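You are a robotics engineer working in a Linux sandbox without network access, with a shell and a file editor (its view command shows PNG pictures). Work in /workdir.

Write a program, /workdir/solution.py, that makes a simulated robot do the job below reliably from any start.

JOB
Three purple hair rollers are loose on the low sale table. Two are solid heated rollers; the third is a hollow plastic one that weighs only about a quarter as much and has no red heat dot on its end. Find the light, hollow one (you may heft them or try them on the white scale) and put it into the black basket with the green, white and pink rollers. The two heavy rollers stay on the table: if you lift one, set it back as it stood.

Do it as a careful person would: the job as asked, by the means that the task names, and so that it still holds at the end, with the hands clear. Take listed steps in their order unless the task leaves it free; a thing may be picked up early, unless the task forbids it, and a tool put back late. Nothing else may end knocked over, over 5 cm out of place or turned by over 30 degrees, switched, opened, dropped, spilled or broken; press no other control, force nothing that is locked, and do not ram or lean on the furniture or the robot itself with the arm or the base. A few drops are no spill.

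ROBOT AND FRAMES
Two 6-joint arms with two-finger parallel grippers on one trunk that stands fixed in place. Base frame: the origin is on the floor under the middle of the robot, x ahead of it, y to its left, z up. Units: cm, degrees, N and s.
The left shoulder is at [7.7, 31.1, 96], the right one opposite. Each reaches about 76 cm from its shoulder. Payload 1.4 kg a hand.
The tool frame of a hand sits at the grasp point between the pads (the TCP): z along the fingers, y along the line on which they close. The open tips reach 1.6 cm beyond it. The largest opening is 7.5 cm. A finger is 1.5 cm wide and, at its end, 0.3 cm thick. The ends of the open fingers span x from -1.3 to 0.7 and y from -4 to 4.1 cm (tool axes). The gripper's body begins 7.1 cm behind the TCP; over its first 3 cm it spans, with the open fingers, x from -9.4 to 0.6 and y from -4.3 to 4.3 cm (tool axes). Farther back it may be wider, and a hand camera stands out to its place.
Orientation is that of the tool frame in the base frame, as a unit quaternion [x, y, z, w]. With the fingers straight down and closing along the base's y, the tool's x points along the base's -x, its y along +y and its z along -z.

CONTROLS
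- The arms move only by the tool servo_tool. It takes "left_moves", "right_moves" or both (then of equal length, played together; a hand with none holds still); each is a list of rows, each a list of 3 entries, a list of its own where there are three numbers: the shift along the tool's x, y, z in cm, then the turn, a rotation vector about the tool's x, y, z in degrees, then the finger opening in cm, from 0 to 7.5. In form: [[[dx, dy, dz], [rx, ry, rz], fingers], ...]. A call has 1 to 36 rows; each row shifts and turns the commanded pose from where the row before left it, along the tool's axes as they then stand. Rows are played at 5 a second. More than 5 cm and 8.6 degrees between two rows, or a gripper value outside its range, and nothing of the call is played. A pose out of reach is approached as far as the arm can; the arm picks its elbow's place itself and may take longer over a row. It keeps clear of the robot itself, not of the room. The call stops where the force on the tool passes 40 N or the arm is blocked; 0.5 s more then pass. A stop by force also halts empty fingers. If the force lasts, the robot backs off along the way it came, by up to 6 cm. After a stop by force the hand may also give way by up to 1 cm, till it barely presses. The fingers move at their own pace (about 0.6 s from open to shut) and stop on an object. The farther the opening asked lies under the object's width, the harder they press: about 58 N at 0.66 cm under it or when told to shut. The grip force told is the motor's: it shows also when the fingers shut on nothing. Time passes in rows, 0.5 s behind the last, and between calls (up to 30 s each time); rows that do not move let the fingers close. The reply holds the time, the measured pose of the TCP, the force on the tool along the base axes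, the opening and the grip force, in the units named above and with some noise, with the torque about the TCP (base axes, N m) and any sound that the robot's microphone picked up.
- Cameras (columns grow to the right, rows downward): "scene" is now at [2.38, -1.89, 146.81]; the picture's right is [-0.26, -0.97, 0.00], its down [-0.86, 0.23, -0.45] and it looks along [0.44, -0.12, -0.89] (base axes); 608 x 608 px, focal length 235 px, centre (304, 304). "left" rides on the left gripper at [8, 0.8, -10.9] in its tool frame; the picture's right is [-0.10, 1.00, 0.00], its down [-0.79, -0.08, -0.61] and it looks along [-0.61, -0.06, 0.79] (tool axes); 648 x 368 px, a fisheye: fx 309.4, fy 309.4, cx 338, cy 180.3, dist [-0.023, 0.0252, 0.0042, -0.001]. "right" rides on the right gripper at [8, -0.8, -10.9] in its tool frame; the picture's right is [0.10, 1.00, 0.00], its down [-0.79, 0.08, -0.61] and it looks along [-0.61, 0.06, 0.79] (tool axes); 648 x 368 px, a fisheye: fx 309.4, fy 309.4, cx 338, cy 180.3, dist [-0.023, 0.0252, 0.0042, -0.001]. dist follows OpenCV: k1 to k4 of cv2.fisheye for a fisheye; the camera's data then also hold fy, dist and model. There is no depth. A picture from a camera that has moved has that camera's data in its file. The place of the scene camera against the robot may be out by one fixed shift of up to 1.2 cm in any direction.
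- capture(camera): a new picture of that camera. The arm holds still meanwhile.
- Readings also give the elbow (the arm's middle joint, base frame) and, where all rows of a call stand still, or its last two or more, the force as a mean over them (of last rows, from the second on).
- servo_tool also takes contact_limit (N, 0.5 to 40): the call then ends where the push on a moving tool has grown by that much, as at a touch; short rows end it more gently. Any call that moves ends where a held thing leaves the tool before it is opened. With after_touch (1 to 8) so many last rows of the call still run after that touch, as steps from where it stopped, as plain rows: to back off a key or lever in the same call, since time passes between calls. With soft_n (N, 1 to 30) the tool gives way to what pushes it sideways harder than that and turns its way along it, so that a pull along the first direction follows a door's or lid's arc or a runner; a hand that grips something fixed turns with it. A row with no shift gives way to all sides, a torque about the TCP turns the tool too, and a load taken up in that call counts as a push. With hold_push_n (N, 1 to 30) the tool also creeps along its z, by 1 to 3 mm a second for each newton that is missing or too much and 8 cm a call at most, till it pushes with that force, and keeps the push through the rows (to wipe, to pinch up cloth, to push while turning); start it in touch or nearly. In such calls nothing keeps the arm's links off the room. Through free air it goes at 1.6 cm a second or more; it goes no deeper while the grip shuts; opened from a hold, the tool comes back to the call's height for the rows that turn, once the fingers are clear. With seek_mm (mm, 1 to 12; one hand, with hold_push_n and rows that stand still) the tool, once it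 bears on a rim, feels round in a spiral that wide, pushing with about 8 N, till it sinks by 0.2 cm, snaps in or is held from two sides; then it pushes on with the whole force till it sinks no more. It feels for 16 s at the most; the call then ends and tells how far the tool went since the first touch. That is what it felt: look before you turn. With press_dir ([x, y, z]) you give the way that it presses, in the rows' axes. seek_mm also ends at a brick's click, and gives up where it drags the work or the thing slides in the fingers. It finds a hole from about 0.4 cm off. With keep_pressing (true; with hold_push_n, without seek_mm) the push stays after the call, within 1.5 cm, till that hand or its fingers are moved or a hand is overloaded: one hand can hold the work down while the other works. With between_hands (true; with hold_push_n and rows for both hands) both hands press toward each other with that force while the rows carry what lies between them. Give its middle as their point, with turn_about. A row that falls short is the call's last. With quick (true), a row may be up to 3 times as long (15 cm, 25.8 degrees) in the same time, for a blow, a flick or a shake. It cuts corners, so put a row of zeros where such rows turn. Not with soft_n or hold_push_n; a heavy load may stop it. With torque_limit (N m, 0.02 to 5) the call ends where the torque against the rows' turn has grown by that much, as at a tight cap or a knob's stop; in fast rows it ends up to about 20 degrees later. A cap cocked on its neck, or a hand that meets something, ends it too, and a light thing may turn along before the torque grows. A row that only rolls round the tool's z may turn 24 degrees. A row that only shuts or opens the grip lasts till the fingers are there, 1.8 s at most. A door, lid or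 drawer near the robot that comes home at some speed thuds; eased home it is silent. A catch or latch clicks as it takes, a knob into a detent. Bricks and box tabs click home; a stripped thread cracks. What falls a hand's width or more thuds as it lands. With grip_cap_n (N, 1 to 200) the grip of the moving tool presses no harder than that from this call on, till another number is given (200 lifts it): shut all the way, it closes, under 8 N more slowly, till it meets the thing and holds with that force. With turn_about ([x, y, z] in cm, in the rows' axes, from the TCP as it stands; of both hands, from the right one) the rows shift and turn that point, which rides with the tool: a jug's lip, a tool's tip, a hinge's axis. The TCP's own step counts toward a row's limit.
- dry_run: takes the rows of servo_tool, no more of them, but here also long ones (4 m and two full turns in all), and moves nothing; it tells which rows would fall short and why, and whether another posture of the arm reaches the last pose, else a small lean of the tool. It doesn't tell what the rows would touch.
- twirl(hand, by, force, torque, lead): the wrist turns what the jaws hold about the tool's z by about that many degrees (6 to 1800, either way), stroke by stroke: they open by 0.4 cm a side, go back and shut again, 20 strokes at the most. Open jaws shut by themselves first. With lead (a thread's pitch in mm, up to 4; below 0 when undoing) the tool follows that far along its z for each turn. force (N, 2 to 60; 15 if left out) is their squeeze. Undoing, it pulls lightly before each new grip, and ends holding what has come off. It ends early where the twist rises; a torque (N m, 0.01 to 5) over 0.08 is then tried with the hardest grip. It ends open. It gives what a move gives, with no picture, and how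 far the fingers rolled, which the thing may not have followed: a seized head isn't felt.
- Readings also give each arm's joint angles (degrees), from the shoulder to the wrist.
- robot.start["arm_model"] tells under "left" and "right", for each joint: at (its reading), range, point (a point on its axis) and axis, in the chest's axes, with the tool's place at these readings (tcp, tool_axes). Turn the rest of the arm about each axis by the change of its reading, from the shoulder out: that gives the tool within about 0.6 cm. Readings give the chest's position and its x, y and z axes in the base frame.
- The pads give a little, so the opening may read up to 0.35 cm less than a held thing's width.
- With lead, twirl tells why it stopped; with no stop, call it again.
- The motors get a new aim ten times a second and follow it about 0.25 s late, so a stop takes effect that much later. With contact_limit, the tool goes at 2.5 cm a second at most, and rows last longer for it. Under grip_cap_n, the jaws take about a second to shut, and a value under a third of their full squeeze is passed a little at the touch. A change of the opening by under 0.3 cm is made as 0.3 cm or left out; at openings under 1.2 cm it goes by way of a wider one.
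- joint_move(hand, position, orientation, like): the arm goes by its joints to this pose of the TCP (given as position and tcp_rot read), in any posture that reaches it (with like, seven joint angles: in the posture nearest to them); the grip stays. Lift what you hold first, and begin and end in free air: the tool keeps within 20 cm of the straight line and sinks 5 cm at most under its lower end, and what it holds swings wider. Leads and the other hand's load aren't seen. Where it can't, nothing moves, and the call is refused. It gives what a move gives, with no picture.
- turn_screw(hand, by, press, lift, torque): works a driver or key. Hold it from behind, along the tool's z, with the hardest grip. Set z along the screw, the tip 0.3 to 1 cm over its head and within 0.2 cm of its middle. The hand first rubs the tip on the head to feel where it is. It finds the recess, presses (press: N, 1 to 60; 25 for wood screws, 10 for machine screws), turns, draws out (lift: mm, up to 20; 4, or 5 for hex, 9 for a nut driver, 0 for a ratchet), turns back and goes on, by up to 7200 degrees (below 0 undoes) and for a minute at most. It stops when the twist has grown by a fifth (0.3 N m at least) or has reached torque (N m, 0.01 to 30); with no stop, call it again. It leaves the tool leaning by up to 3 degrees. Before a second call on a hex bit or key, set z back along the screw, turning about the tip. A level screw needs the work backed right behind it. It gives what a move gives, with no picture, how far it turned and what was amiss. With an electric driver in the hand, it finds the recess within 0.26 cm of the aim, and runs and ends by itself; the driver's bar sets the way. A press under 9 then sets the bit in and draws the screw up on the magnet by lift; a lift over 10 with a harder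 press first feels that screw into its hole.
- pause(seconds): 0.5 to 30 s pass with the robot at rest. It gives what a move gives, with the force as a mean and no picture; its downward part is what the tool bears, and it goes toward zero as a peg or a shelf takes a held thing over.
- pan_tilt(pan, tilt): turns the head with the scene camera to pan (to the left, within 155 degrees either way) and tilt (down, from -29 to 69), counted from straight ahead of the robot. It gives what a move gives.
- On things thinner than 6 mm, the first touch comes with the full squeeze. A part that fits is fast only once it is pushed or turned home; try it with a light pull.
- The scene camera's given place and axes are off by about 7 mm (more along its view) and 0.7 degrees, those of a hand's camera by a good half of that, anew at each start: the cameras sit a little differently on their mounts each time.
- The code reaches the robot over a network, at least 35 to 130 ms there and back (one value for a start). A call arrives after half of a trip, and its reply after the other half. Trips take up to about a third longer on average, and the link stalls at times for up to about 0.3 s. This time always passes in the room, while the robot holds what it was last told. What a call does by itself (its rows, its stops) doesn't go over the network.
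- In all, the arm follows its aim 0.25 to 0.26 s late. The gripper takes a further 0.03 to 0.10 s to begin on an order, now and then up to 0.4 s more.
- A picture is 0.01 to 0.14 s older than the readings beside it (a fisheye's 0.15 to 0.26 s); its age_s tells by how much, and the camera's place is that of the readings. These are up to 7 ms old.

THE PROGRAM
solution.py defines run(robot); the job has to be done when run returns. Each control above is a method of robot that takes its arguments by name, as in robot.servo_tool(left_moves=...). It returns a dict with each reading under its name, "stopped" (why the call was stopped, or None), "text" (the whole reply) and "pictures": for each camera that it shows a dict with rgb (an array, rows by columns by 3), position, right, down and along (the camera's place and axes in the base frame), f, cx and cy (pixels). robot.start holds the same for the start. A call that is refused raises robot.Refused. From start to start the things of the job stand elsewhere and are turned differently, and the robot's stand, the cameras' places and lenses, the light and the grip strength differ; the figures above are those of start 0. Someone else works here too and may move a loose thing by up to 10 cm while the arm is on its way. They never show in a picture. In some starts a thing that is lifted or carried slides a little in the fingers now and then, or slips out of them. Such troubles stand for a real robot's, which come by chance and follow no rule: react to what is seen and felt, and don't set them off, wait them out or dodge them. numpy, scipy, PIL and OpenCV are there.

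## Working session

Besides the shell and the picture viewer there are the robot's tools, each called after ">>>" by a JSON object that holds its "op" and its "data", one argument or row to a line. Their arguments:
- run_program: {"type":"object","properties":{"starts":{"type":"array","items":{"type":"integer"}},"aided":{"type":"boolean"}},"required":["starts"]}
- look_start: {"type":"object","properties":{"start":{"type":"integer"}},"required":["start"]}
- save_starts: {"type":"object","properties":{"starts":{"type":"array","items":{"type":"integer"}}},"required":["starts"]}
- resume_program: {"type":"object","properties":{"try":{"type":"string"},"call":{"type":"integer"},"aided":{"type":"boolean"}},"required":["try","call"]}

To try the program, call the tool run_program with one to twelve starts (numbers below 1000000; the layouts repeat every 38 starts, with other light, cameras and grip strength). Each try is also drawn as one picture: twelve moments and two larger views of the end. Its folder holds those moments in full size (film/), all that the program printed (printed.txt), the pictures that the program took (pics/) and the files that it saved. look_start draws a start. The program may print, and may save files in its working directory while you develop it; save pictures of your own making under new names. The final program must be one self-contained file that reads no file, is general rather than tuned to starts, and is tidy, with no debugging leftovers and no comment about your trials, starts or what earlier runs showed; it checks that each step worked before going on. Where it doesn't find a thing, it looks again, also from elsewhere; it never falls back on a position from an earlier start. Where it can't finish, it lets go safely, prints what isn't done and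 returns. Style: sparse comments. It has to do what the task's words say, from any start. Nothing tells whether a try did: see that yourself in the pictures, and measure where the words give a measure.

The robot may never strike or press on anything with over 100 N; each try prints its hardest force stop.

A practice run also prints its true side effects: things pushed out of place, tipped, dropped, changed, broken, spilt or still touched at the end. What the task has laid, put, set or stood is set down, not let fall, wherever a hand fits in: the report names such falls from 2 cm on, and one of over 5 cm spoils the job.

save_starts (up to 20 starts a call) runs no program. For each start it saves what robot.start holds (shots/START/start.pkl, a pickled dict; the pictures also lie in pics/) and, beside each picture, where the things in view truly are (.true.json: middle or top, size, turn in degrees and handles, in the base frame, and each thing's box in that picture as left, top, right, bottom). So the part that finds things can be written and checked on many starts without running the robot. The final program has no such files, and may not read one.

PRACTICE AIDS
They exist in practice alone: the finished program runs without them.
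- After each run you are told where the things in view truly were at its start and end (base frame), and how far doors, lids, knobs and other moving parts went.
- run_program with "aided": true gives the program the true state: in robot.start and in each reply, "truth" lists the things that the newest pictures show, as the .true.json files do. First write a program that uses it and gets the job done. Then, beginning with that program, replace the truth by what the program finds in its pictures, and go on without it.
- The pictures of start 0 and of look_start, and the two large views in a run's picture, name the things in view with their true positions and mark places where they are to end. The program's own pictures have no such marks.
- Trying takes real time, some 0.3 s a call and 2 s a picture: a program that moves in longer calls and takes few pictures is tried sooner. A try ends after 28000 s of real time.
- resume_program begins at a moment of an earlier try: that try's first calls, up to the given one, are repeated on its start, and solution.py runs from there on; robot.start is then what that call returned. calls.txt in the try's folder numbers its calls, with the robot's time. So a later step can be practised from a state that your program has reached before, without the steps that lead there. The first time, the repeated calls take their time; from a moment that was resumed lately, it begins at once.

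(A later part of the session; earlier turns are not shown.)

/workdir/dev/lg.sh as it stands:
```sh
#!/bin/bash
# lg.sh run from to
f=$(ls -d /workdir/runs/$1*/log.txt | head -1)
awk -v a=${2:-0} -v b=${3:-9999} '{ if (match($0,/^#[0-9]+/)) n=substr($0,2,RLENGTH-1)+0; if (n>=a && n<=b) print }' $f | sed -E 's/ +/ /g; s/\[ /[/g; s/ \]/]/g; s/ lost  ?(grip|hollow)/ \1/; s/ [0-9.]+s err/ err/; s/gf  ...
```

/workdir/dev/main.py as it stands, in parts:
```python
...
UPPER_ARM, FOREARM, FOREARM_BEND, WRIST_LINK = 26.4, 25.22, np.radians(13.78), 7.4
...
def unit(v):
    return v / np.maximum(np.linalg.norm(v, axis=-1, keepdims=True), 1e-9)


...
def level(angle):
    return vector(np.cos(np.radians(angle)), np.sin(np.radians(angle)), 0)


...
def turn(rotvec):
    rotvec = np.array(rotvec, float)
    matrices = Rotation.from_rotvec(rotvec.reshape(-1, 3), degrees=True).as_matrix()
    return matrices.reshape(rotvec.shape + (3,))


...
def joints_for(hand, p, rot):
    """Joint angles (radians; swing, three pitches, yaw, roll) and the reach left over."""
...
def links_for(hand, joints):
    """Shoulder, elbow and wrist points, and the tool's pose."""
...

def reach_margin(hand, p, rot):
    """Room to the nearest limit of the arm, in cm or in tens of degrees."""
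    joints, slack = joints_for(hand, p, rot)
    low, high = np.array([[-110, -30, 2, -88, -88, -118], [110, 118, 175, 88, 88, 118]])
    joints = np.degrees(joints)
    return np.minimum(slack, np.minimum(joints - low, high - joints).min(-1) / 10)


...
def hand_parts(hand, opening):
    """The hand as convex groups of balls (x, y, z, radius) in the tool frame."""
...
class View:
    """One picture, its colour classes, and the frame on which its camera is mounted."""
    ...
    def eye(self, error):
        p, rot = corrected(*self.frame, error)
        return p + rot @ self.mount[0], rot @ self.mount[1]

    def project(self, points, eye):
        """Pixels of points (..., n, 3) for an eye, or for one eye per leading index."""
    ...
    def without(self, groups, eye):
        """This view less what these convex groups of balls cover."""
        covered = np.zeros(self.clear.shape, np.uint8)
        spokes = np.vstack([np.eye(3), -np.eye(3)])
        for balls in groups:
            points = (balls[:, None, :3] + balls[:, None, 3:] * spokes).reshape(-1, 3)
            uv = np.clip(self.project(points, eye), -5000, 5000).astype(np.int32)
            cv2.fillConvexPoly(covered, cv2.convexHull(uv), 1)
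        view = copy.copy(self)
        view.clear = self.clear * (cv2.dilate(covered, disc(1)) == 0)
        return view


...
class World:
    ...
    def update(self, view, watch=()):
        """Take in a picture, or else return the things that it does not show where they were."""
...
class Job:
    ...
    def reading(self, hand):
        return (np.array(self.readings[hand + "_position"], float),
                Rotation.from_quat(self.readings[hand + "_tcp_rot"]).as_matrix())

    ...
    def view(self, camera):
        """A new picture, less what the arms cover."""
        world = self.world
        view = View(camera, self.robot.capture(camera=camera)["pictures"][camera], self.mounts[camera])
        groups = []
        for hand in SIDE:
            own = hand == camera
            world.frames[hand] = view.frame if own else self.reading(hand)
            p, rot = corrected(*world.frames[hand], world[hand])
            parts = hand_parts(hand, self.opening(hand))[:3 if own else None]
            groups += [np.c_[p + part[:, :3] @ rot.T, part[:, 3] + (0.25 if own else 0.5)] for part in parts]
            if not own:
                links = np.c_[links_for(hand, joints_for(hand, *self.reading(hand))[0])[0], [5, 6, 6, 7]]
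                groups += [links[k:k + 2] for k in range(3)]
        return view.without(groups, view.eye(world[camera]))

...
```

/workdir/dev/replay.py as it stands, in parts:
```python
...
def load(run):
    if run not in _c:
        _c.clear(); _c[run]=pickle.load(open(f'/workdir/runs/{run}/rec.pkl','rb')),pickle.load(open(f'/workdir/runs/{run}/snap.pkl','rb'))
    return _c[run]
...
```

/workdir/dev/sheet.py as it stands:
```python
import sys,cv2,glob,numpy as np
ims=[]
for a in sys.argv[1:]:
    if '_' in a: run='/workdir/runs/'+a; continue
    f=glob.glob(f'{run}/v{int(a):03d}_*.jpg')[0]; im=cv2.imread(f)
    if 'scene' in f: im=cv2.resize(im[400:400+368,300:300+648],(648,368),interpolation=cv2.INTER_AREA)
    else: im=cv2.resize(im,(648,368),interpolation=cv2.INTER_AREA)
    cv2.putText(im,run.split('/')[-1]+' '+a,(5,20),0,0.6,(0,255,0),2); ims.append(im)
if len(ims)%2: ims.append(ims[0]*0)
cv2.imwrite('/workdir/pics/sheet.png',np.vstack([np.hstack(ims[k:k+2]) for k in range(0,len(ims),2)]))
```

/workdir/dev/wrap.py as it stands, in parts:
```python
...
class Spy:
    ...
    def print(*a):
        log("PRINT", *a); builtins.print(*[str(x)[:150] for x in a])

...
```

View /workdir/pics/sheet.png

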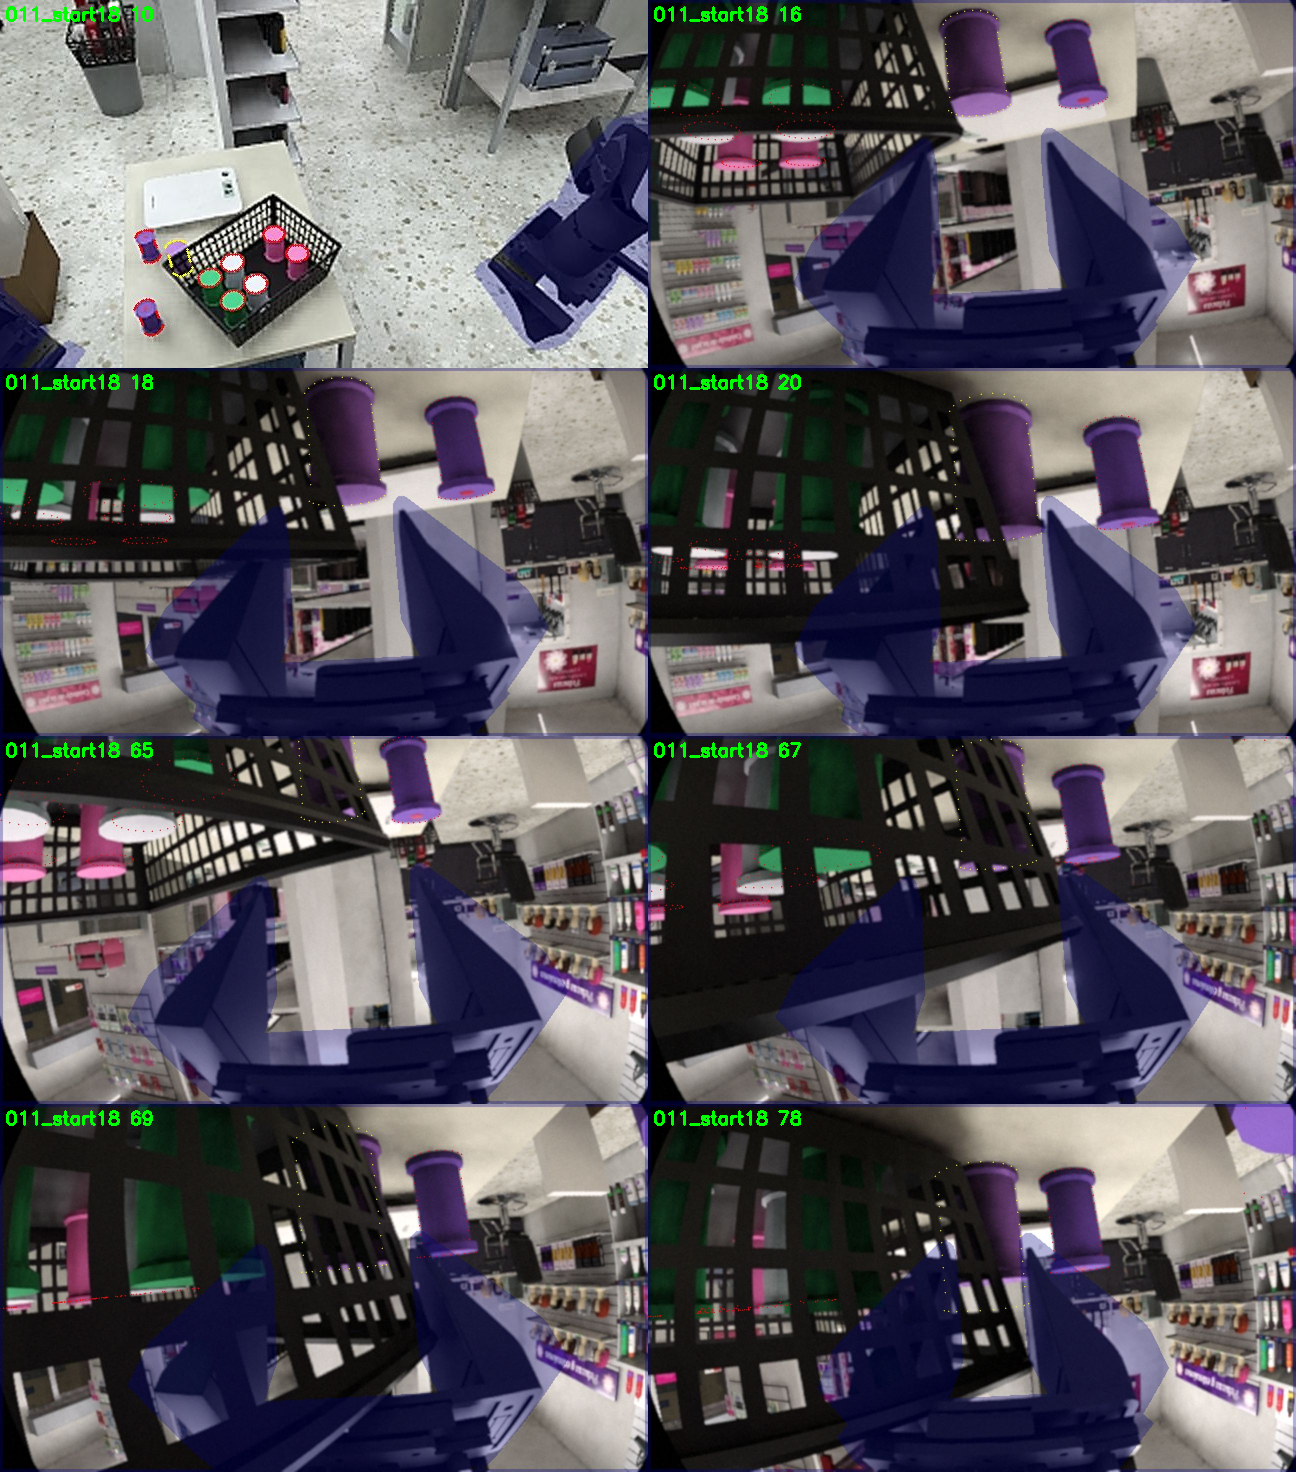

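```bash
cd /workdir; W=200 dev/lg.sh 011_start15 0 60; echo; echo ------; W=200 dev/lg.sh 011_start16 0 200 | grep -n -B6 -A3 "PRINT Trying"
```

```text
> survey
#1 t=4.0 left 17 rows -> [30.96, 23.1, 100.09] op 7.49 F [1.5, -2.0, 0.9]  miss [-0.09 0.05 0.09] 0.3 gap 18.44 |
#2 t=7.0 right 12 rows -> [29.46, -40.6, 99.75] op 7.49 F [-3.3, 2.4, -2.5]  miss [-0.15 0.28 -0.25] 0.8 gap 18.08 |
< dot_contrast 0.0s -0.005
< dot_contrast 0.0s 0.134
< dot_contrast 0.0s 0.084
#3 see scene err [0.08 -0.19 -0.25 -0.08 -0.03 0.06] hollow [58.34 -4.36 73.2] off [-0.56 0.24 0.] tilt 0 basket off [-0.51 0.31 0.57]
#4 see left err [0.24 -0.18 -0.18 1.7 1.27 2.85] hollow [58.78 -4.52 73.2] off [-0.12 0.08 0.] tilt 0 basket off [-0.08 0.18 0.61]
#5 see right err [0.07 0.2 0.22 -1.05 3.58 4.03] hollow [58.91 -4.58 73.2] off [0.01 0.02 0.] tilt 0 basket off [0.16 0.07 0.99]
< plan 6.5s right cost 0.79 grip [0.66 0. 1.35 26. 0.] heading 70 op 7.5
> pick
#6 t=16.3 right 3 rows -> [29.51, -40.62, 99.83] op 7.49 F [-0.7, 0.9, -1.9] 
< route 0.0s [57.76 -7.8 84.] [57.76 -7.8 82.5]
#7 t=22.5 right 28 rows -> [58.23, -8.28, 83.16] op 7.49 F [1.4, -0.9, 1.1]  miss [0.3 -0.38 0.42] 0.7 gap 2.80 | presence hollow absent |
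#8 see scene err [0.14 -0.53 0.05 0. -0.08 -0.12] lost {'hollow'} hollow [58.91 -4.58 73.2] off [-5.49 -4.68 0.] tilt 0 basket off [0.16 0.07 0.99]
PRINT Trying again: not where it was: hollow
> back_off
> survey
< route 0.0s [29.61 -40.88 100.]
#9 t=29.1 right 28 rows -> [29.55, -40.8, 100.46] op 7.49 F [1.2, 0.8, -1.4]  miss [-0.16 0.25 0.22] 0.4 gap 18.56 | fit basket 144/144 |
#10 see scene err [0.21 -0.66 0.04 -0.08 -0.11 -0.09] lost basket off [0.14 0.09 0.86]
#10 see scene err [0.26 -0.78 -0.01 -0.16 -0.14 -0.05] hollow [64.33 0.22 73.2] off [-0.07 0.12 0.] tilt 0 basket off [0.11 0.09 0.82]
#11 see left err [0.17 -0.25 -0.31 1.59 1.32 2.7] hollow [64.39 0.22 73.2] off [-0.01 0.12 0.] tilt 0 basket off [0.14 0.1 0.84]
#12 see right err [0.13 0.47 0.48 -1.4 3.4 4.42] hollow [64.36 0.22 73.2] off [-0.04 0.12 0.] tilt 0 basket off [0.16 0.07 0.91]
< plan 6.8s right cost 1.14 grip [1.04 0. 1.08 44. 0.] heading 24 op 7.5
> pick
#13 t=38.6 right 3 rows -> [29.59, -40.75, 100.42] op 7.49 F [0.0, 0.2, -0.2] 
< route 0.0s [59.4 -1.96 82.5]
#14 t=45.2 right 30 rows -> [59.49, -2.58, 82.95] op 7.49 F [-4.2, -3.2, 1.6]  miss [0.15 -0.12 -0.01] 0.1 gap 3.18 |
#15 see scene err [0.28 -0.9 -0.06 -0.21 -0.13 -0.01] hollow [64.37 0.21 73.2] off [-0.03 0.11 0.] tilt 0 basket off [0.15 0.06 0.92] fit hollow 38/38 |
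#16 see right err [1.08 0.05 0.36 2.08 3.27 3.75] hollow [64.37 0.23 73.2] off [-0.03 0.13 0.] tilt 0 basket off [0.21 0.07 1.34]
< dot_contrast 0.0s 0.003
#17 t=48.9 right 12 rows -> [62.49, -0.69, 79.23] op 7.49 F [-6.1, -2.3, 1.3]  miss [-0.09 -0.11 -0.01] 0.5 gap 3.00 | fit hollow 40/40 |
#18 see right err [1.13 0.29 0.44 2.29 3.35 4.02] hollow [64.47 0.16 73.2] off [0.07 0.06 0.] tilt 0 basket off [0.24 0. 1.16]
#19 t=51.4 right 8 rows -> [64.23, 0.04, 77.18] op 7.49 F [-7.3, -3.9, 1.4]  miss [0. 0.24 0.14] 0.1 gap 3.17 | fit hollow 40/40 |
#20 see right err [1.18 0.36 0.43 2.24 3.33 4.1] hollow [64.48 0.14 73.2] off [0.08 0.04 0.] tilt 0 basket off [0.24 -0.01 1.12]
#21 t=53.5 right 6 rows -> [65.17, -0.03, 75.84] op 7.49 F [-8.7, -3.9, 2.2]  miss [0.1 -0.11 -0.03] 0.2 gap 3.09 | fit hollow 40/40 |
#22 see right err [1.32 0.41 0.42 2.16 3.36 4.12] hollow [64.5 0.13 73.2] off [0.1 0.03 0.] tilt 0 basket off [0.24 -0. 1.13]
#23 t=57.2 right 3 rows -> [65.01, 0.01, 75.51] op 4.24 F [4.9, 2.8, 0.3] 
#24 t=59.4 right 8 rows -> [64.81, 0.0, 78.13] op 4.24 F [12.1, 5.4, -4.0]  miss [-0.18 0. -0.19] 0.4 gap 3.11 |
> put right fit grip 22/25 |
< measure_grip 0.0s [0.35 -0.27 0.88 44.27 0.09]
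#25 see right err [1.43 0.32 0.46 2.19 3.42 4.21] lost off [-0.02 -0.03 0.08] tilt 1 basket off [0.22 -0.01 1.11]
< place 1.0s [-3.14 19.61 11.76 0. 0.] cost 0.98
< route 0.0s [56.33 -2.42 76.88]
#26 t=63.1 right 9 rows -> [57.1, -2.5, 78.41] op 4.24 F [1.2, -0.5, -0.4]  miss [0.13 0.03 0.14] 0.2 gap 3.11 | fit grip 22/25 |
< measure_grip 0.0s [0.33 -0.27 0.93 44.65 0.09]
#27 see right err [1.08 0.22 0.73 2.64 3.29 4.58] lost off [0.18 0.35 -0.27] tilt 3 basket off [0.35 0.19 1.03] fit grip 0/3 |
#28 see scene err [0.22 -1.15 -0.19 -0.26 -0.24 0.11] lost held [1.03 0.1 0.78 2.5 3.29 4.42] off [0.28 0.26 -0.27] tilt 3 basket off [0.7 0.26 1.19] fit grip 10/10 |
#29 see left err [0.31 0.1 -0.56 1.55 1.37 2.73] lost held [0.97 0.04 0.8 2.52 3.34 4.25] off [0.33 0.2 -0.22] tilt 3 basket off [0.71 0.27 1.16]
#30 see right err [0.97 0.02 0.8 2.52 3.26 4.19] lost off [0.34 0.19 -0.22] tilt 3 basket off [0.72 0.26 1.16]
#31 t=66.4 right 7 rows -> [56.96, -2.1, 76.76] op 4.24 F [-2.8, -2.5, 2.2]  miss [0.14 0.03 0.21] 0.6 gap 3.04 | presence heated1 absent |
#32 see scene err [0.22 -1.15 -0.14 -0.25 -0.24 0.13] lost {'heated1'} held [0.97 0.02 0.8 2.52 3.26 4.19] off [0.29 0.3 -0.28] tilt 3 basket off [0.72 0.26 1.16]
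PRINT Trying again: not where it was: heated1
> back_off
#33 t=70.3 right 15 rows -> [56.81, -2.16, 85.67] op 4.24 F [3.8, 1.8, -1.4]  miss [-0.05 -0.05 -0.21] 0.6 gap 3.62 |
> survey fit basket 0/37 |
#34 see scene err [0.22 -1.15 -0.14 -0.25 -0.24 0.13] lost {'basket'} held [0.97 0.02 0.8 2.52 3.26 4.19] off [0.4 0.27 -0.03] tilt 7 basket off [0.72 0.26 1.16] fit grip 10/13 |
#35 see left err [0.31 0.1 -0.65 1.52 1.42 2.73] lost held [0.94 -0.04 0.78 2.55 3.27 4.19] off [0.42 0.22 0.01] tilt 7
#36 see right err [0.94 -0.05 0.8 2.59 3.23 4.19] lost off [0.43 0.21 0.] tilt 7
#37 pan_tilt {'pan': -16.6, 'tilt': 52} fit grip 0/1 |
#38 see scene err [0.18 -1.19 -0.32 -0.33 -0.26 0.12] lost held [0.94 -0.04 0.8 2.61 3.23 4.2] off [0.42 0.21 0.] tilt 7 fit grip 10/13 |
#39 see left err [0.32 0.09 -0.73 1.5 1.48 2.73] lost held [0.93 -0.06 0.8 2.63 3.24 4.19] off [0.43 0.19 0.01] tilt 7
#40 see right err [0.93 -0.06 0.8 2.64 3.23 4.18] lost off [0.43 0.19 0.01] tilt 7
#41 pan_tilt {'pan': -36.6, 'tilt': 52} fit grip 0/2 |
#42 see scene err [0.27 -1.32 -0.53 -0.36 -0.23 0.11] lost held [0.93 -0.06 0.8 2.65 3.23 4.19] off [0.43 0.19 0.01] tilt 7 fit grip 10/12 |
#43 see left err [0.33 0.09 -0.8 1.48 1.51 2.74] lost held [0.92 -0.07 0.8 2.66 3.25 4.16] off [0.45 0.18 0.03] tilt 7
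#44 see right err [0.92 -0.07 0.8 2.67 3.23 4.15] lost off [0.44 0.19 0.03] tilt 7
#45 pan_tilt {'pan': 3.3999999999999986, 'tilt': 52} fit grip 0/4 |
#46 see scene err [0.25 -1.4 -0.74 -0.43 -0.2 0.13] lost held [0.91 -0.06 0.8 2.69 3.24 4.16] off [0.45 0.2 0.03] tilt 7 fit grip 10/12 |
#47 see left err [0.33 0.1 -0.85 1.46 1.55 2.75] lost held [0.9 -0.07 0.81 2.69 3.25 4.13] off [0.46 0.19 0.04] tilt 7
#48 see right err [0.9 -0.06 0.81 2.7 3.25 4.13] lost off [0.45 0.19 0.04] tilt 7
#49 pan_tilt {'pan': -56.6, 'tilt': 52} fit grip 0/3 |
#50 see scene err [0.36 -1.52 -0.8 -0.36 -0.11 0.08] lost held [0.87 -0.09 0.85 2.71 3.24 4.14] off [0.51 0.19 0.04] tilt 7 fit grip 10/12 |
#51 see left err [0.3 0.12 -0.9 1.43 1.59 2.75] lost held [0.86 -0.09 0.84 2.71 3.26 4.12] off [0.51 0.18 0.05] tilt 7
#52 see right err [0.86 -0.09 0.85 2.73 3.25 4.12] lost off [0.51 0.18 0.05] tilt 7
#53 pan_tilt {'pan': 23.4, 'tilt': 52} fit grip 0/2 |
#54 see scene err [0.16 -1.49 -0.89 -0.47 -0.1 0.14] lost held [0.83 -0.1 0.88 2.75 3.25 4.13] off [0.56 0.09 0.05] tilt 7 fit grip 10/12 |
#55 see left err [0.28 0.16 -0.94 1.4 1.62 2.77] lost held [0.82 -0.1 0.88 2.75 3.26 4.12] off [0.56 0.08 0.06] tilt 7
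#56 see right err [0.82 -0.1 0.88 2.77 3.26 4.12] lost off [0.56 0.09 0.06] tilt 7
> back_off
> put right fit grip 18/25 |
< measure_grip 0.0s [0.36 -0.27 0.88 43.95 0.02]
#57 see right err [0.82 -0.09 0.88 2.78 3.25 4.11] lost off [0.54 0.1 0.05] tilt 7
< place 0.3s [-3.64 19.2 6.85 0. 0.] cost 0.98
< route 0.0s [56.49 -2.55 76.89]
#58 t=86.2 right 9 rows -> [56.47, -2.44, 78.16] op 4.24 F [-3.3, -3.7, 1.4]  miss [0.13 0.02 0.08] 0.6 gap 3.00 | fit grip 20/25 |
< measure_grip 0.0s [0.34 -0.27 0.92 44.48 0.]
#59 see right err [0.72 -0.11 0.84 2.83 3.13 4.11] lost off [0.42 0.15 -0.12] tilt 4 fit grip 1/3 |
#60 see scene err [0.07 -1.58 -1.06 -0.51 -0.08 0.13] lost held [0.7 -0.11 0.87 2.84 3.13 4.13] off [0.45 0.15 -0.12] tilt 4 fit grip 10/11 |

------
45-#32 t=50.4 left 7 rows -> [63.32, -7.16, 78.27] op 4.26 F [-5.0, 4.0, 1.7]  miss [-0.01 -0.23 -0.02] 0.1 gap 1.20 | fit basket 1/18 | fit grip 0/0 |
46-#33 see scene err [0.31 -1.08 -0.85 -0.71 0.07 0.78] lost held [0.91 0.31 0.68 -1.21 2.5 2.19] off [-0.19 -0.42 -0.12] tilt 0 basket off [-0.2 -0.39 -0.85] fit basket 0/0 |
47-#34 see left err [0.91 0.31 0.68 -1.21 2.5 2.19] lost off [-0.19 -0.42 -0.12] tilt 0 basket off [-0.2 -0.39 -0.85] fit basket 54/63 | fit grip 2/2 |
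48-#35 see right err [-0.03 0.38 0.12 3.08 -0.27 4.11] lost held [0.91 0.31 0.68 -1.2 2.5 2.19] off [-0.19 -0.42 -0.12] tilt 0 basket off [-0.21 -0.42 -0.83]
49-#36 t=53.0 left 5 rows -> [63.48, -7.01, 77.47] op 4.26 F [-7.5, 5.1, 2.4]  miss [0.15 -0.05 0.38] 0.7 gap 0.60 | fit basket 3/23 |
50-#37 see scene err [0.31 -1.08 -0.86 -0.71 0.07 0.78] lost {'basket'} held [0.91 0.31 0.68 -1.2 2.5 2.19] off [-0.04 -0.19 -0.12] tilt 1 basket off [-0.21 -0.42 -0.83]
51:PRINT Trying again: not where it was: basket
52-> back_off
53-#38 t=57.1 left 16 rows -> [63.16, -6.86, 86.28] op 4.26 F [4.0, -3.1, -2.1]  miss [-0.23 0.14 -1.02] 1.3 gap 3.73 |
54-> survey fit grip 1/3 |
--
78-#56 t=70.6 left 7 rows -> [63.55, -6.76, 78.44] op 4.26 F [-5.6, 1.6, 1.3]  miss [0.07 0.03 0.16] 0.1 gap 1.26 | fit basket 1/17 | fit grip 0/1 |
79-#57 see scene err [0.38 -1.35 -1.09 -0.87 0.03 0.8] lost held [0.97 0.16 0.67 -1.39 2.55 2.07] off [-0.18 -0.34 -0.14] tilt 1 basket off [-0.25 -0.35 -0.65] fit basket 0/0 |
80-#58 see left err [0.97 0.16 0.67 -1.39 2.55 2.07] lost off [-0.18 -0.34 -0.14] tilt 1 basket off [-0.25 -0.35 -0.65] fit basket 60/64 | fit grip 4/4 |
81-#59 see right err [-0.01 0.38 0.12 3.08 -0.27 4.09] lost held [0.97 0.15 0.67 -1.38 2.55 2.08] off [-0.18 -0.34 -0.14] tilt 1 basket off [-0.24 -0.4 -0.69]
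82-#60 t=73.2 left 6 rows -> [63.34, -7.0, 76.97] op 4.26 F [-5.7, 4.1, 1.7]  miss [-0.17 -0.15 -0.11] 0.3 gap 0.56 | fit basket 5/24 |
83-#61 see scene err [0.38 -1.35 -1.09 -0.87 0.03 0.8] lost {'basket'} held [0.97 0.15 0.67 -1.38 2.55 2.08] off [-0.33 -0.55 -0.2] tilt 2 basket off [-0.24 -0.4 -0.69]
84:PRINT Trying again: not where it was: basket
85-> back_off
86-#62 t=77.5 left 17 rows -> [63.23, -6.74, 86.81] op 4.26 F [6.7, -4.3, -1.2]  miss [-0. 0.24 -0.47] 0.6 gap 3.39 |
87-> survey fit grip 4/4 |
```

```bash
cd /workdir; cat dev/t14.py; cat dev/data.py; python dev/moves.py '01*' | cut -c1-200
```

```text
import main as M, numpy as np, t10
np.set_printoptions(suppress=True,precision=2,linewidth=160)
rng=np.random.default_rng(0)
def reach(p): return np.min([np.hypot(np.hypot(p[...,0]-6,p[...,1]-s*30)-2,96-75.5) for s in (1,-1)],0)
tot=[]
for i in range(38):
    j,w,T=t10.setup(i)
    c=w.roller().centre
    d=rng.uniform(5,10,3000)[:,None]*M.level(rng.uniform(0,360,3000))
    path=c+np.linspace(0.2,1,9)[:,None,None]*d
    gap=np.minimum(w.distance(path,('hollow',),table=False), w.outside_basket(path*[1,1,0]+80*M.UP))
    ok=(gap>3.1).all(0)
    spots,inset=w.table
    ok&=np.linalg.norm((c+d)[:,None,:2]-spots[None,:,:2],axis=2).min(1)<1.9
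    r=reach((c+d)[ok])
    f=[(r>t).mean() if ok.any() else 0 for t in (74,75,76,77,78,79,80)]
    tot.append(f); print(i,'%.1f'%reach(c),'free %.2f'%ok.mean(),np.array(f))
print(np.mean(tot,0))
import pickle,json,numpy as np
def truth(i):
    th={}
    for c in ['scene','left','right']:
        for t in json.load(open(f'/workdir/shots/{i}/pics/000_{c}.true.json'))['things']: th[(t['name'],tuple(t['centre']))]=t
    r=[t for t in th.values() if t['name']=='hair roller' and t['centre'][2]<73.3][0]
    b=[t for t in th.values() if t['name']=='roller basket'][0]
    h=[t['centre'] for t in th.values() if t['name']=='heated roller']
    a=np.radians(b['yaw']); u=np.array([np.cos(a),np.sin(a)]); v=np.array([-u[1],u[0]])
    st=[np.array(b['centre'][:2])+s*u+t*v for s in(-7.95,-2.65,7.95) for t in(-3.5,3.5)]
    return dict(light=np.array(r['centre']),heavy=np.array(h),basket=np.array([*b['centre'][:2],a]),stock=np.array(st),all=list(th.values()))
def start(i): return pickle.load(open(f'/workdir/shots/{i}/start.pkl','rb'))
/010_start17 # 39 t 75.3 hollow [48.7 -4.4 73.2] -> [50.2  0.9 73.2] by 5.5 reach [56.7, 52.0] [54.9, 55.8] hand at 10
/010_start23 # 48 t 88.3 hollow [55.1  0.9 73.2] -> [53.1 -6.4 73.2] by 7.6 reach [58.8, 59.6] [61.1, 54.7] hand at 7
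s/010_start4 # 7 t 25.4 hollow [68.6 -1.3 73.2] -> [59.1 -0.7 73.2] by 9.5 reach [71.0, 69.9] [62.8, 62.1] hand at 11
s/010_start6 # 15 t 31.8 hollow [74.1 11.9 73.2] -> [77.3  6.4 73.2] by 6.4 reach [71.5, 80.6] [75.9, 80.7] hand at 12
s/010_start6 # 17 t 31.8 hollow [77.4  6.3 73.2] -> [79.1  3.6 73.2] by 3.2 reach [76.0, 80.7] [78.4, 81.1] hand at 15
s/010_start9 # 10 t 25.9 hollow [73.9 16.  73.2] -> [64.4 15.3 73.2] by 9.5 reach [70.4, 82.6] [61.7, 74.8] hand at 6
/011_start12 # 7 t 22.4 hollow [65.5 18.3 73.2] -> [59.  15.2 73.2] by 7.2 reach [62.1, 77.4] [56.9, 70.7] hand at 10
/011_start13 # 39 t 72.7 hollow [50.8  2.6 73.2] -> [60.8  3.2 73.2] by 10.0 reach [54.5, 57.2] [62.5, 65.4] hand at 10
/011_start14 # 10 t 25.4 hollow [68.3  3.1 73.2] -> [71.8 10.8 73.2] by 8.5 reach [69.0, 71.5] [69.6, 78.2] hand at 6
/011_start15 # 7 t 22.5 hollow [58.9 -4.6 73.2] -> [64.4  0.1 73.2] by 7.2 reach [64.6, 60.3] [66.8, 66.9] hand at 11
/011_start18 # 7 t 19.9 hollow [69.8 20.7 73.2] -> [72.2 11.3 73.2] by 9.7 reach [65.8, 82.1] [69.9, 78.7] hand at 11
/011_start18 # 17 t 42.2 basket [64.6 -3.5 75. ] -> [65.8 -3.3 75. ] by 1.2 reach [68.6, 65.6] [69.5, 66.7] hand at 17
/011_start18 # 43 t 86.4 basket [66.9 -3.5 75. ] -> [66.  -2.7 75. ] by 1.2 reach [70.5, 67.6] [69.4, 67.1] hand at 18
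/011_start18 # 68 t 139.4 basket [66.5 -2.2 75. ] -> [67.6 -1.4 75. ] by 1.4 reach [69.6, 67.8] [70.2, 69.0] hand at 15
/011_start18 # 76 t 149.4 basket [68.7 -1.  75. ] -> [72. -3. 75.] by 3.9 reach [71.0, 70.1] [74.7, 72.3] hand at 14
/011_start18 # 79 t 160.2 basket [71.5 -2.8 75.4] -> [ 43.9 -21.5  74.3] by 33.4 reach [74.1, 71.9] [65.2, 42.2] hand at 24
/011_start18 # 80 t 162.2 basket [ 43.9 -21.5  74.3] -> [ 44.7 -23.5  73.6] by 2.3 reach [65.2, 42.2] [67.2, 42.5] hand at 13
/011_start18 # 83 t 165.7 basket [ 44.7 -23.5  73.6] -> [ 43.9 -21.2  76.2] by 3.6 reach [67.2, 42.5] [65.0, 42.2] hand at 17
/011_start18 # 107 t 180.3 basket [ 43.9 -21.2  76.1] -> [ 44.  -21.   79.1] by 3.0 reach [65.0, 42.2] [64.9, 42.3] hand at 17
/011_start18 # 109 t 183.0 basket [ 44.  -21.   79.1] -> [ 44.5 -23.6  73.5] by 6.2 reach [64.9, 42.3] [67.2, 42.3] hand at 11
s/011_start3 # 10 t 26.1 hollow [68.4  1.4 73.2] -> [63.1  1.8 73.2] by 5.3 reach [69.7, 70.9] [65.0, 66.6] hand at 5
```

```bash
cd /workdir; ls runs/011_start15/v5* runs/011_start16/v5*; python dev/sheet.py 011_start15 28 532 534 38 35 36 011_start16 537 561
```

```text
runs/011_start15/v508_scene.jpg
runs/011_start15/v532_scene.jpg
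runs/011_start15/v534_scene.jpg
runs/011_start16/v537_scene.jpg
runs/011_start16/v561_scene.jpg
runs/011_start16/v585_scene.jpg
```

View /workdir/pics/sheet.png

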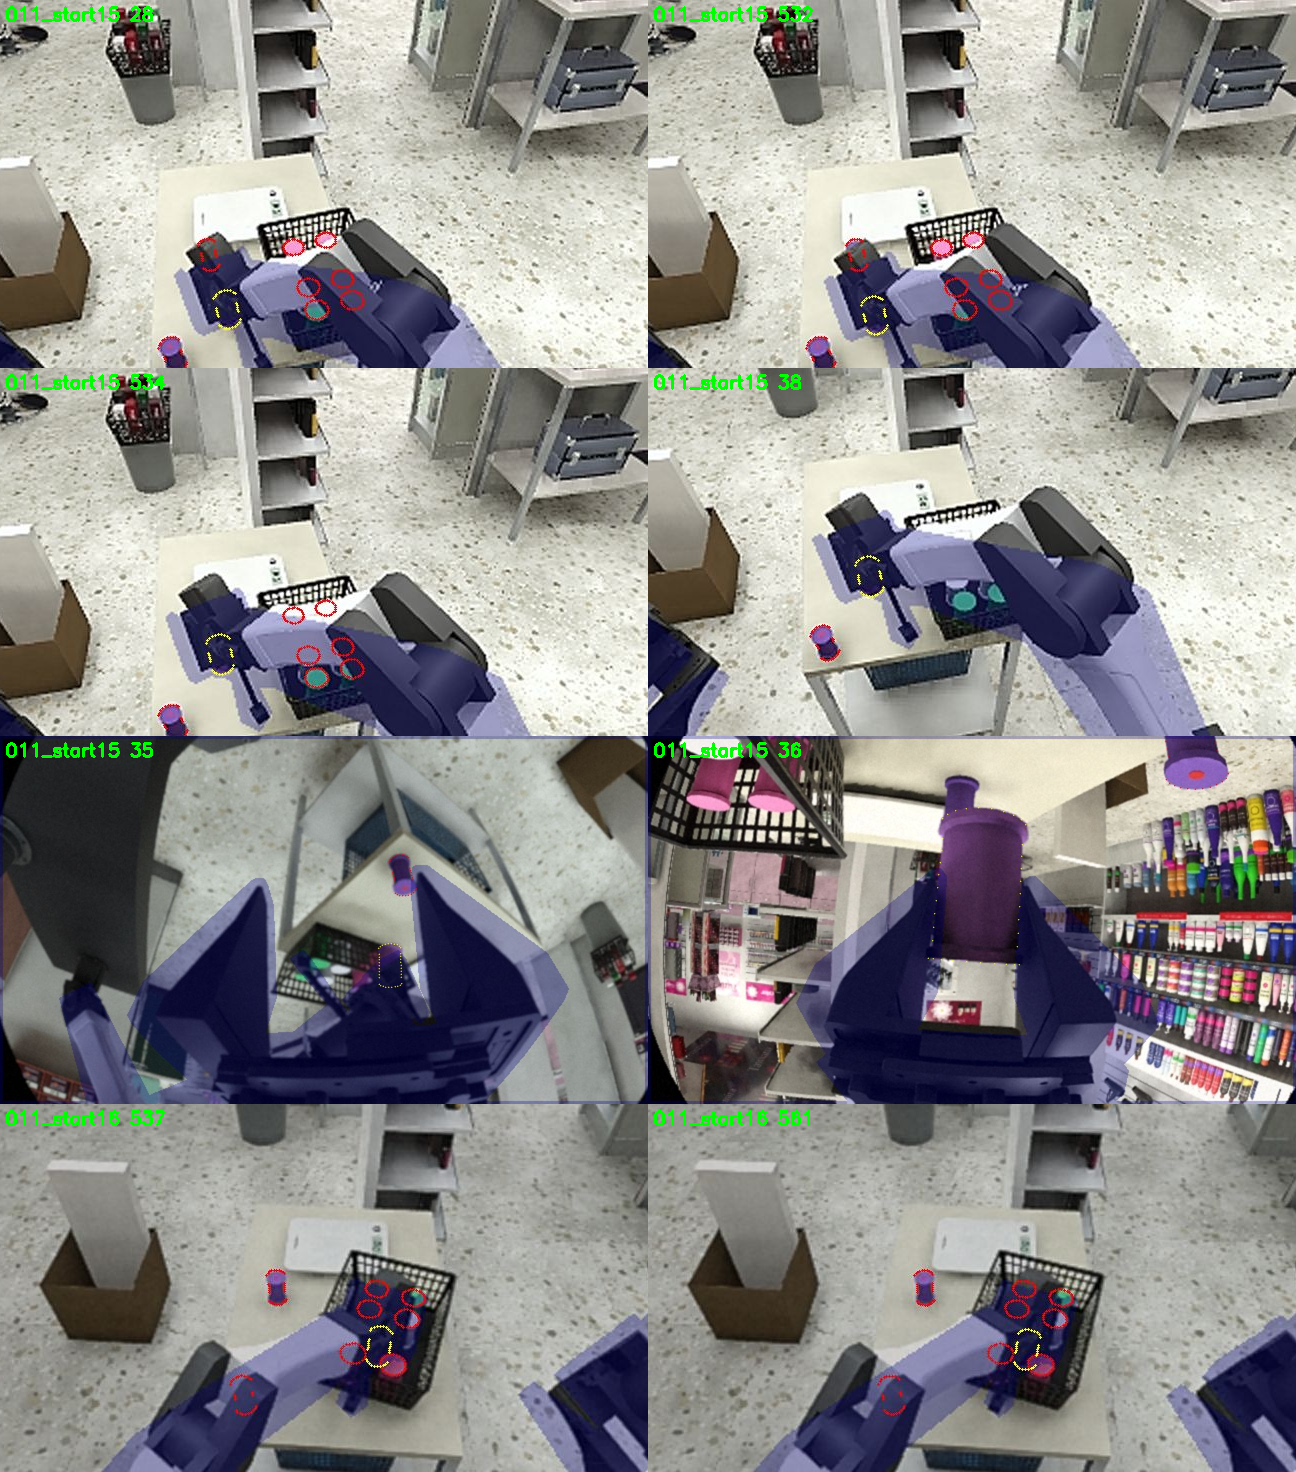

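```bash
cd /workdir/dev; cat > t15.py <<'EOF'
import main as M, numpy as np, pickle, cv2, glob, sys
np.set_printoptions(suppress=True,precision=2,linewidth=160)
from scipy.spatial.transform import Rotation as R
out=[]
for run in sorted(glob.glob('/workdir/runs/01[01]_*')):
    rec=pickle.load(open(run+'/rec.pkl','rb'))
    rd={}; ref=None
    for n,(name,kw,r) in enumerate(rec):
        rd.update(r)
        if name=='pan_tilt': break
        if name=='capture' and kw['camera']=='scene':
            pic=r['pictures']['scene']
            st={h:(np.array(rd[h+'_position']),R.from_quat(rd[h+'_tcp_rot']).as_matrix(),rd[h+'_opening']) for h in M.SIDE}
            if ref is None: ref=pic['rgb']
            else:
                for h in M.SIDE:
                    if st[h][0][2]<92: out.append((run[-11:],n,h,st[h],pic,ref))
print(len(out))
pickle.dump(out,open('/tmp/armpics.pkl','wb'))
ims=[]
for k in np.linspace(0,len(out)-1,9).astype(int):
    run,n,h,(p,rot,op),pic,ref=out[k]
    v=M.View('scene',pic,(np.zeros(3),np.eye(3))); eye=v.eye(np.zeros(6))
    pts=M.links_for(h,M.joints_for(h,p,rot)[0])[0]
    pts=np.vstack([pts,pts[-1]+rot@[0,0,9.5],p])
    im=cv2.resize(pic['rgb'][...,::-1].copy(),None,fx=1.5,fy=1.5)
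    uv=np.int32(1.5*v.project(pts,eye)); cv2.polylines(im,[uv],False,(0,0,255),1)
    for q in uv: cv2.circle(im,tuple(map(int,q)),3,(0,255,0),-1)
    c=uv[1:].mean(0).astype(int); x0=np.clip(c[0]-220,0,912-440); y0=np.clip(c[1]-200,0,912-440)
    ims.append(im[y0:y0+440,x0:x0+440])
cv2.imwrite('/workdir/pics/sheet.png',np.vstack([np.hstack(ims[k:k+3]) for k in (0,3,6)]))
EOF
python t15.py
```

```text
153
```

View /workdir/pics/sheet.png

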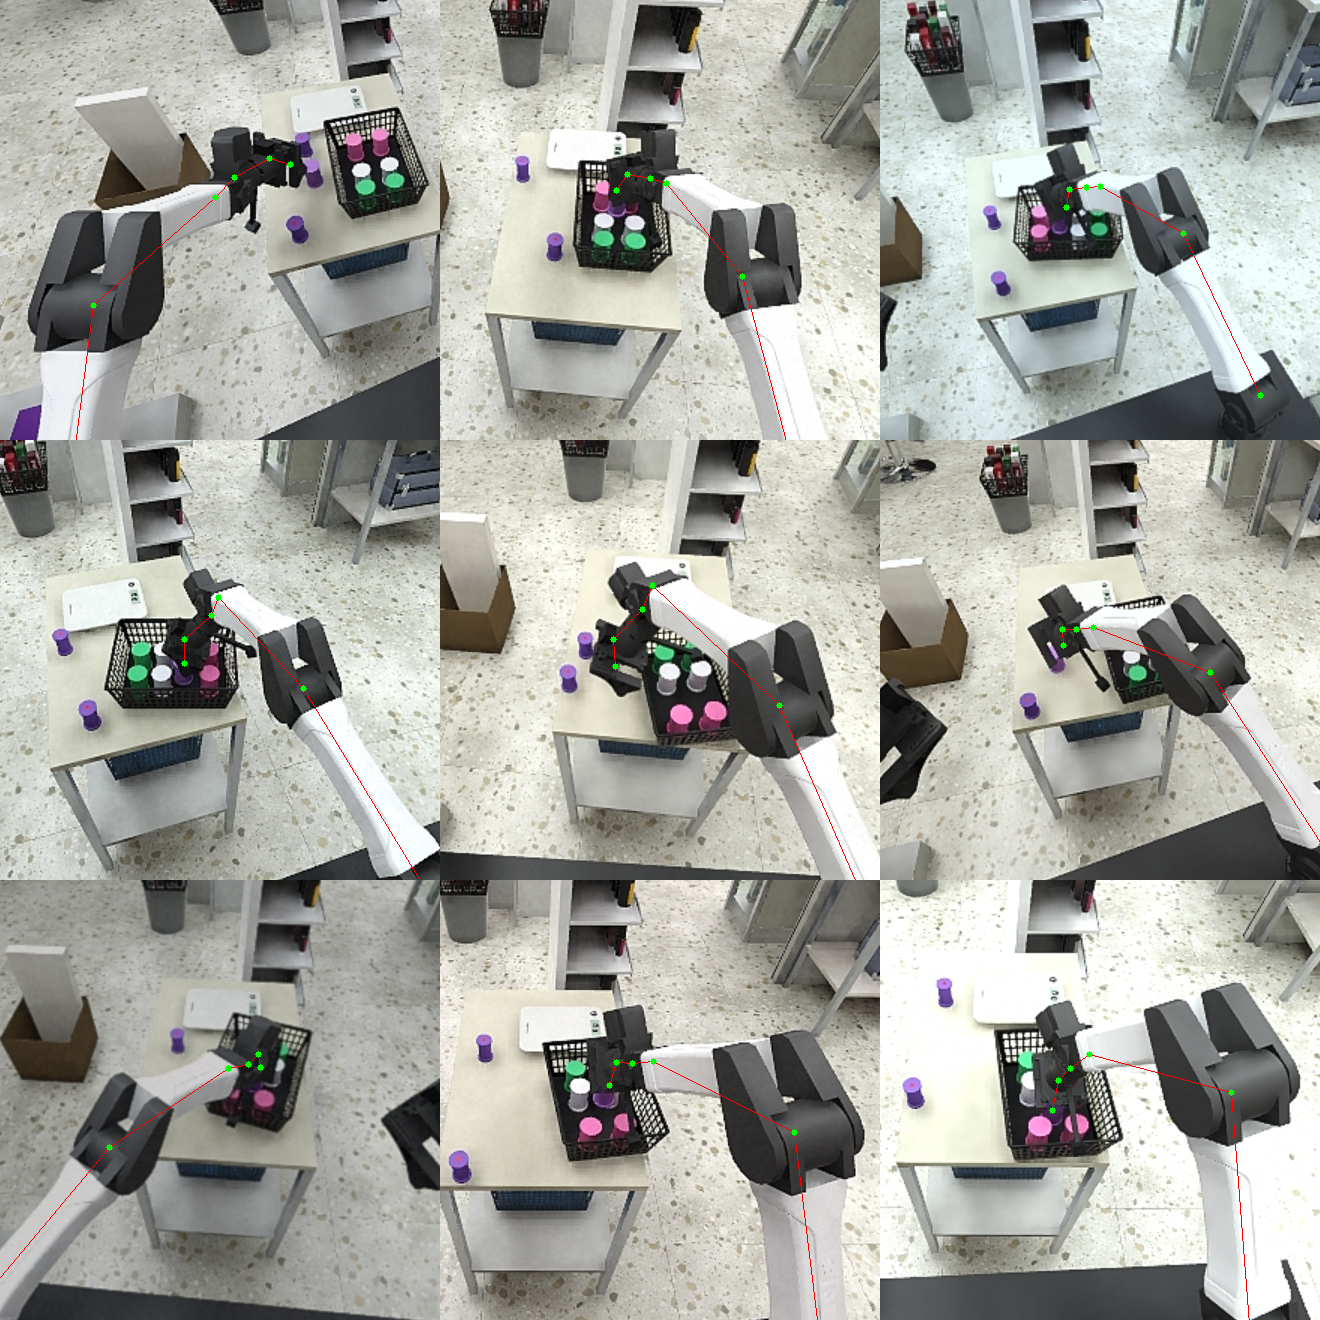

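```bash
cd /workdir/dev; cp main.py main_v3.py; python - <<'EOF'
s=open('main.py').read()
s=s.replace('''def reach_margin(hand, p, rot):''','''def arm_parts(hand, joints):
    """The arm's links as convex groups of balls (x, y, z, radius)."""
    shoulder, elbow, wrist, yaw = links_for(hand, joints)[0]
    across = level(np.degrees(joints[0]) + 90)
    knee = wrist - 18 * turn(np.degrees(FOREARM_BEND) * across) @ unit(wrist - elbow)
    motor = yaw + 5.5 * np.cross(unit(yaw - wrist), across)
    sides = [-2.8 * across, 2.8 * across]
    return [np.c_[[shoulder, elbow], [5, 4.5]],
            np.c_[np.vstack([elbow + sides, knee + sides]), [4.5, 4.5, 3.8, 3.8]],
            np.c_[[knee, wrist], [4.2, 4]],
            np.c_[[wrist, yaw, motor], [4.5, 4.5, 4.5]]]


def reach_margin(hand, p, rot):''')
s=s.replace('''        spokes = np.vstack([np.eye(3), -np.eye(3)])
''','''        spokes = unit(np.indices((3, 3, 3)).reshape(3, -1).T - 1.0)
''')
s=s.replace('''                links = np.c_[links_for(hand, joints_for(hand, *self.reading(hand))[0])[0], [5, 6, 6, 7]]
                groups += [links[k:k + 2] for k in range(3)]
''','''                groups += arm_parts(hand, joints_for(hand, *self.reading(hand))[0])
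''')
open('main.py','w').write(s)
EOF
cat > t16.py <<'EOF'
import main as M, numpy as np, pickle, cv2, glob, sys
out=pickle.load(open('/tmp/armpics.pkl','rb'))
ims=[]
for k in np.linspace(int(sys.argv[1]),len(out)-1,9).astype(int):
    run,n,h,(p,rot,op),pic,ref=out[k]
    v=M.View('scene',pic,(np.zeros(3),np.eye(3))); eye=v.eye(np.zeros(6))
    j=M.joints_for(h,p,rot)[0]
    g=M.arm_parts(h,j)+[np.c_[p+q[:,:3]@rot.T,q[:,3]+0.5] for q in M.hand_parts(h,op)]
    v=v.without(g,eye)
    im=pic['rgb'][...,::-1].copy(); im[v.clear==0]=(im[v.clear==0]*0.7+[70,0,0]).astype(np.uint8)
    pts=M.links_for(h,j)[0]
    im=cv2.resize(im,None,fx=2,fy=2)
    uv=np.int32(2*v.project(pts,eye))
    c=uv[1:].mean(0).astype(int); x0=np.clip(c[0]-220,0,1216-440); y0=np.clip(c[1]-200,0,1216-440)
    ims.append(im[y0:y0+440,x0:x0+440])
cv2.imwrite('/workdir/pics/sheet.png',np.vstack([np.hstack(ims[k:k+3]) for k in (0,3,6)]))
EOF
python t16.py 4
```

```text
(no output)
```

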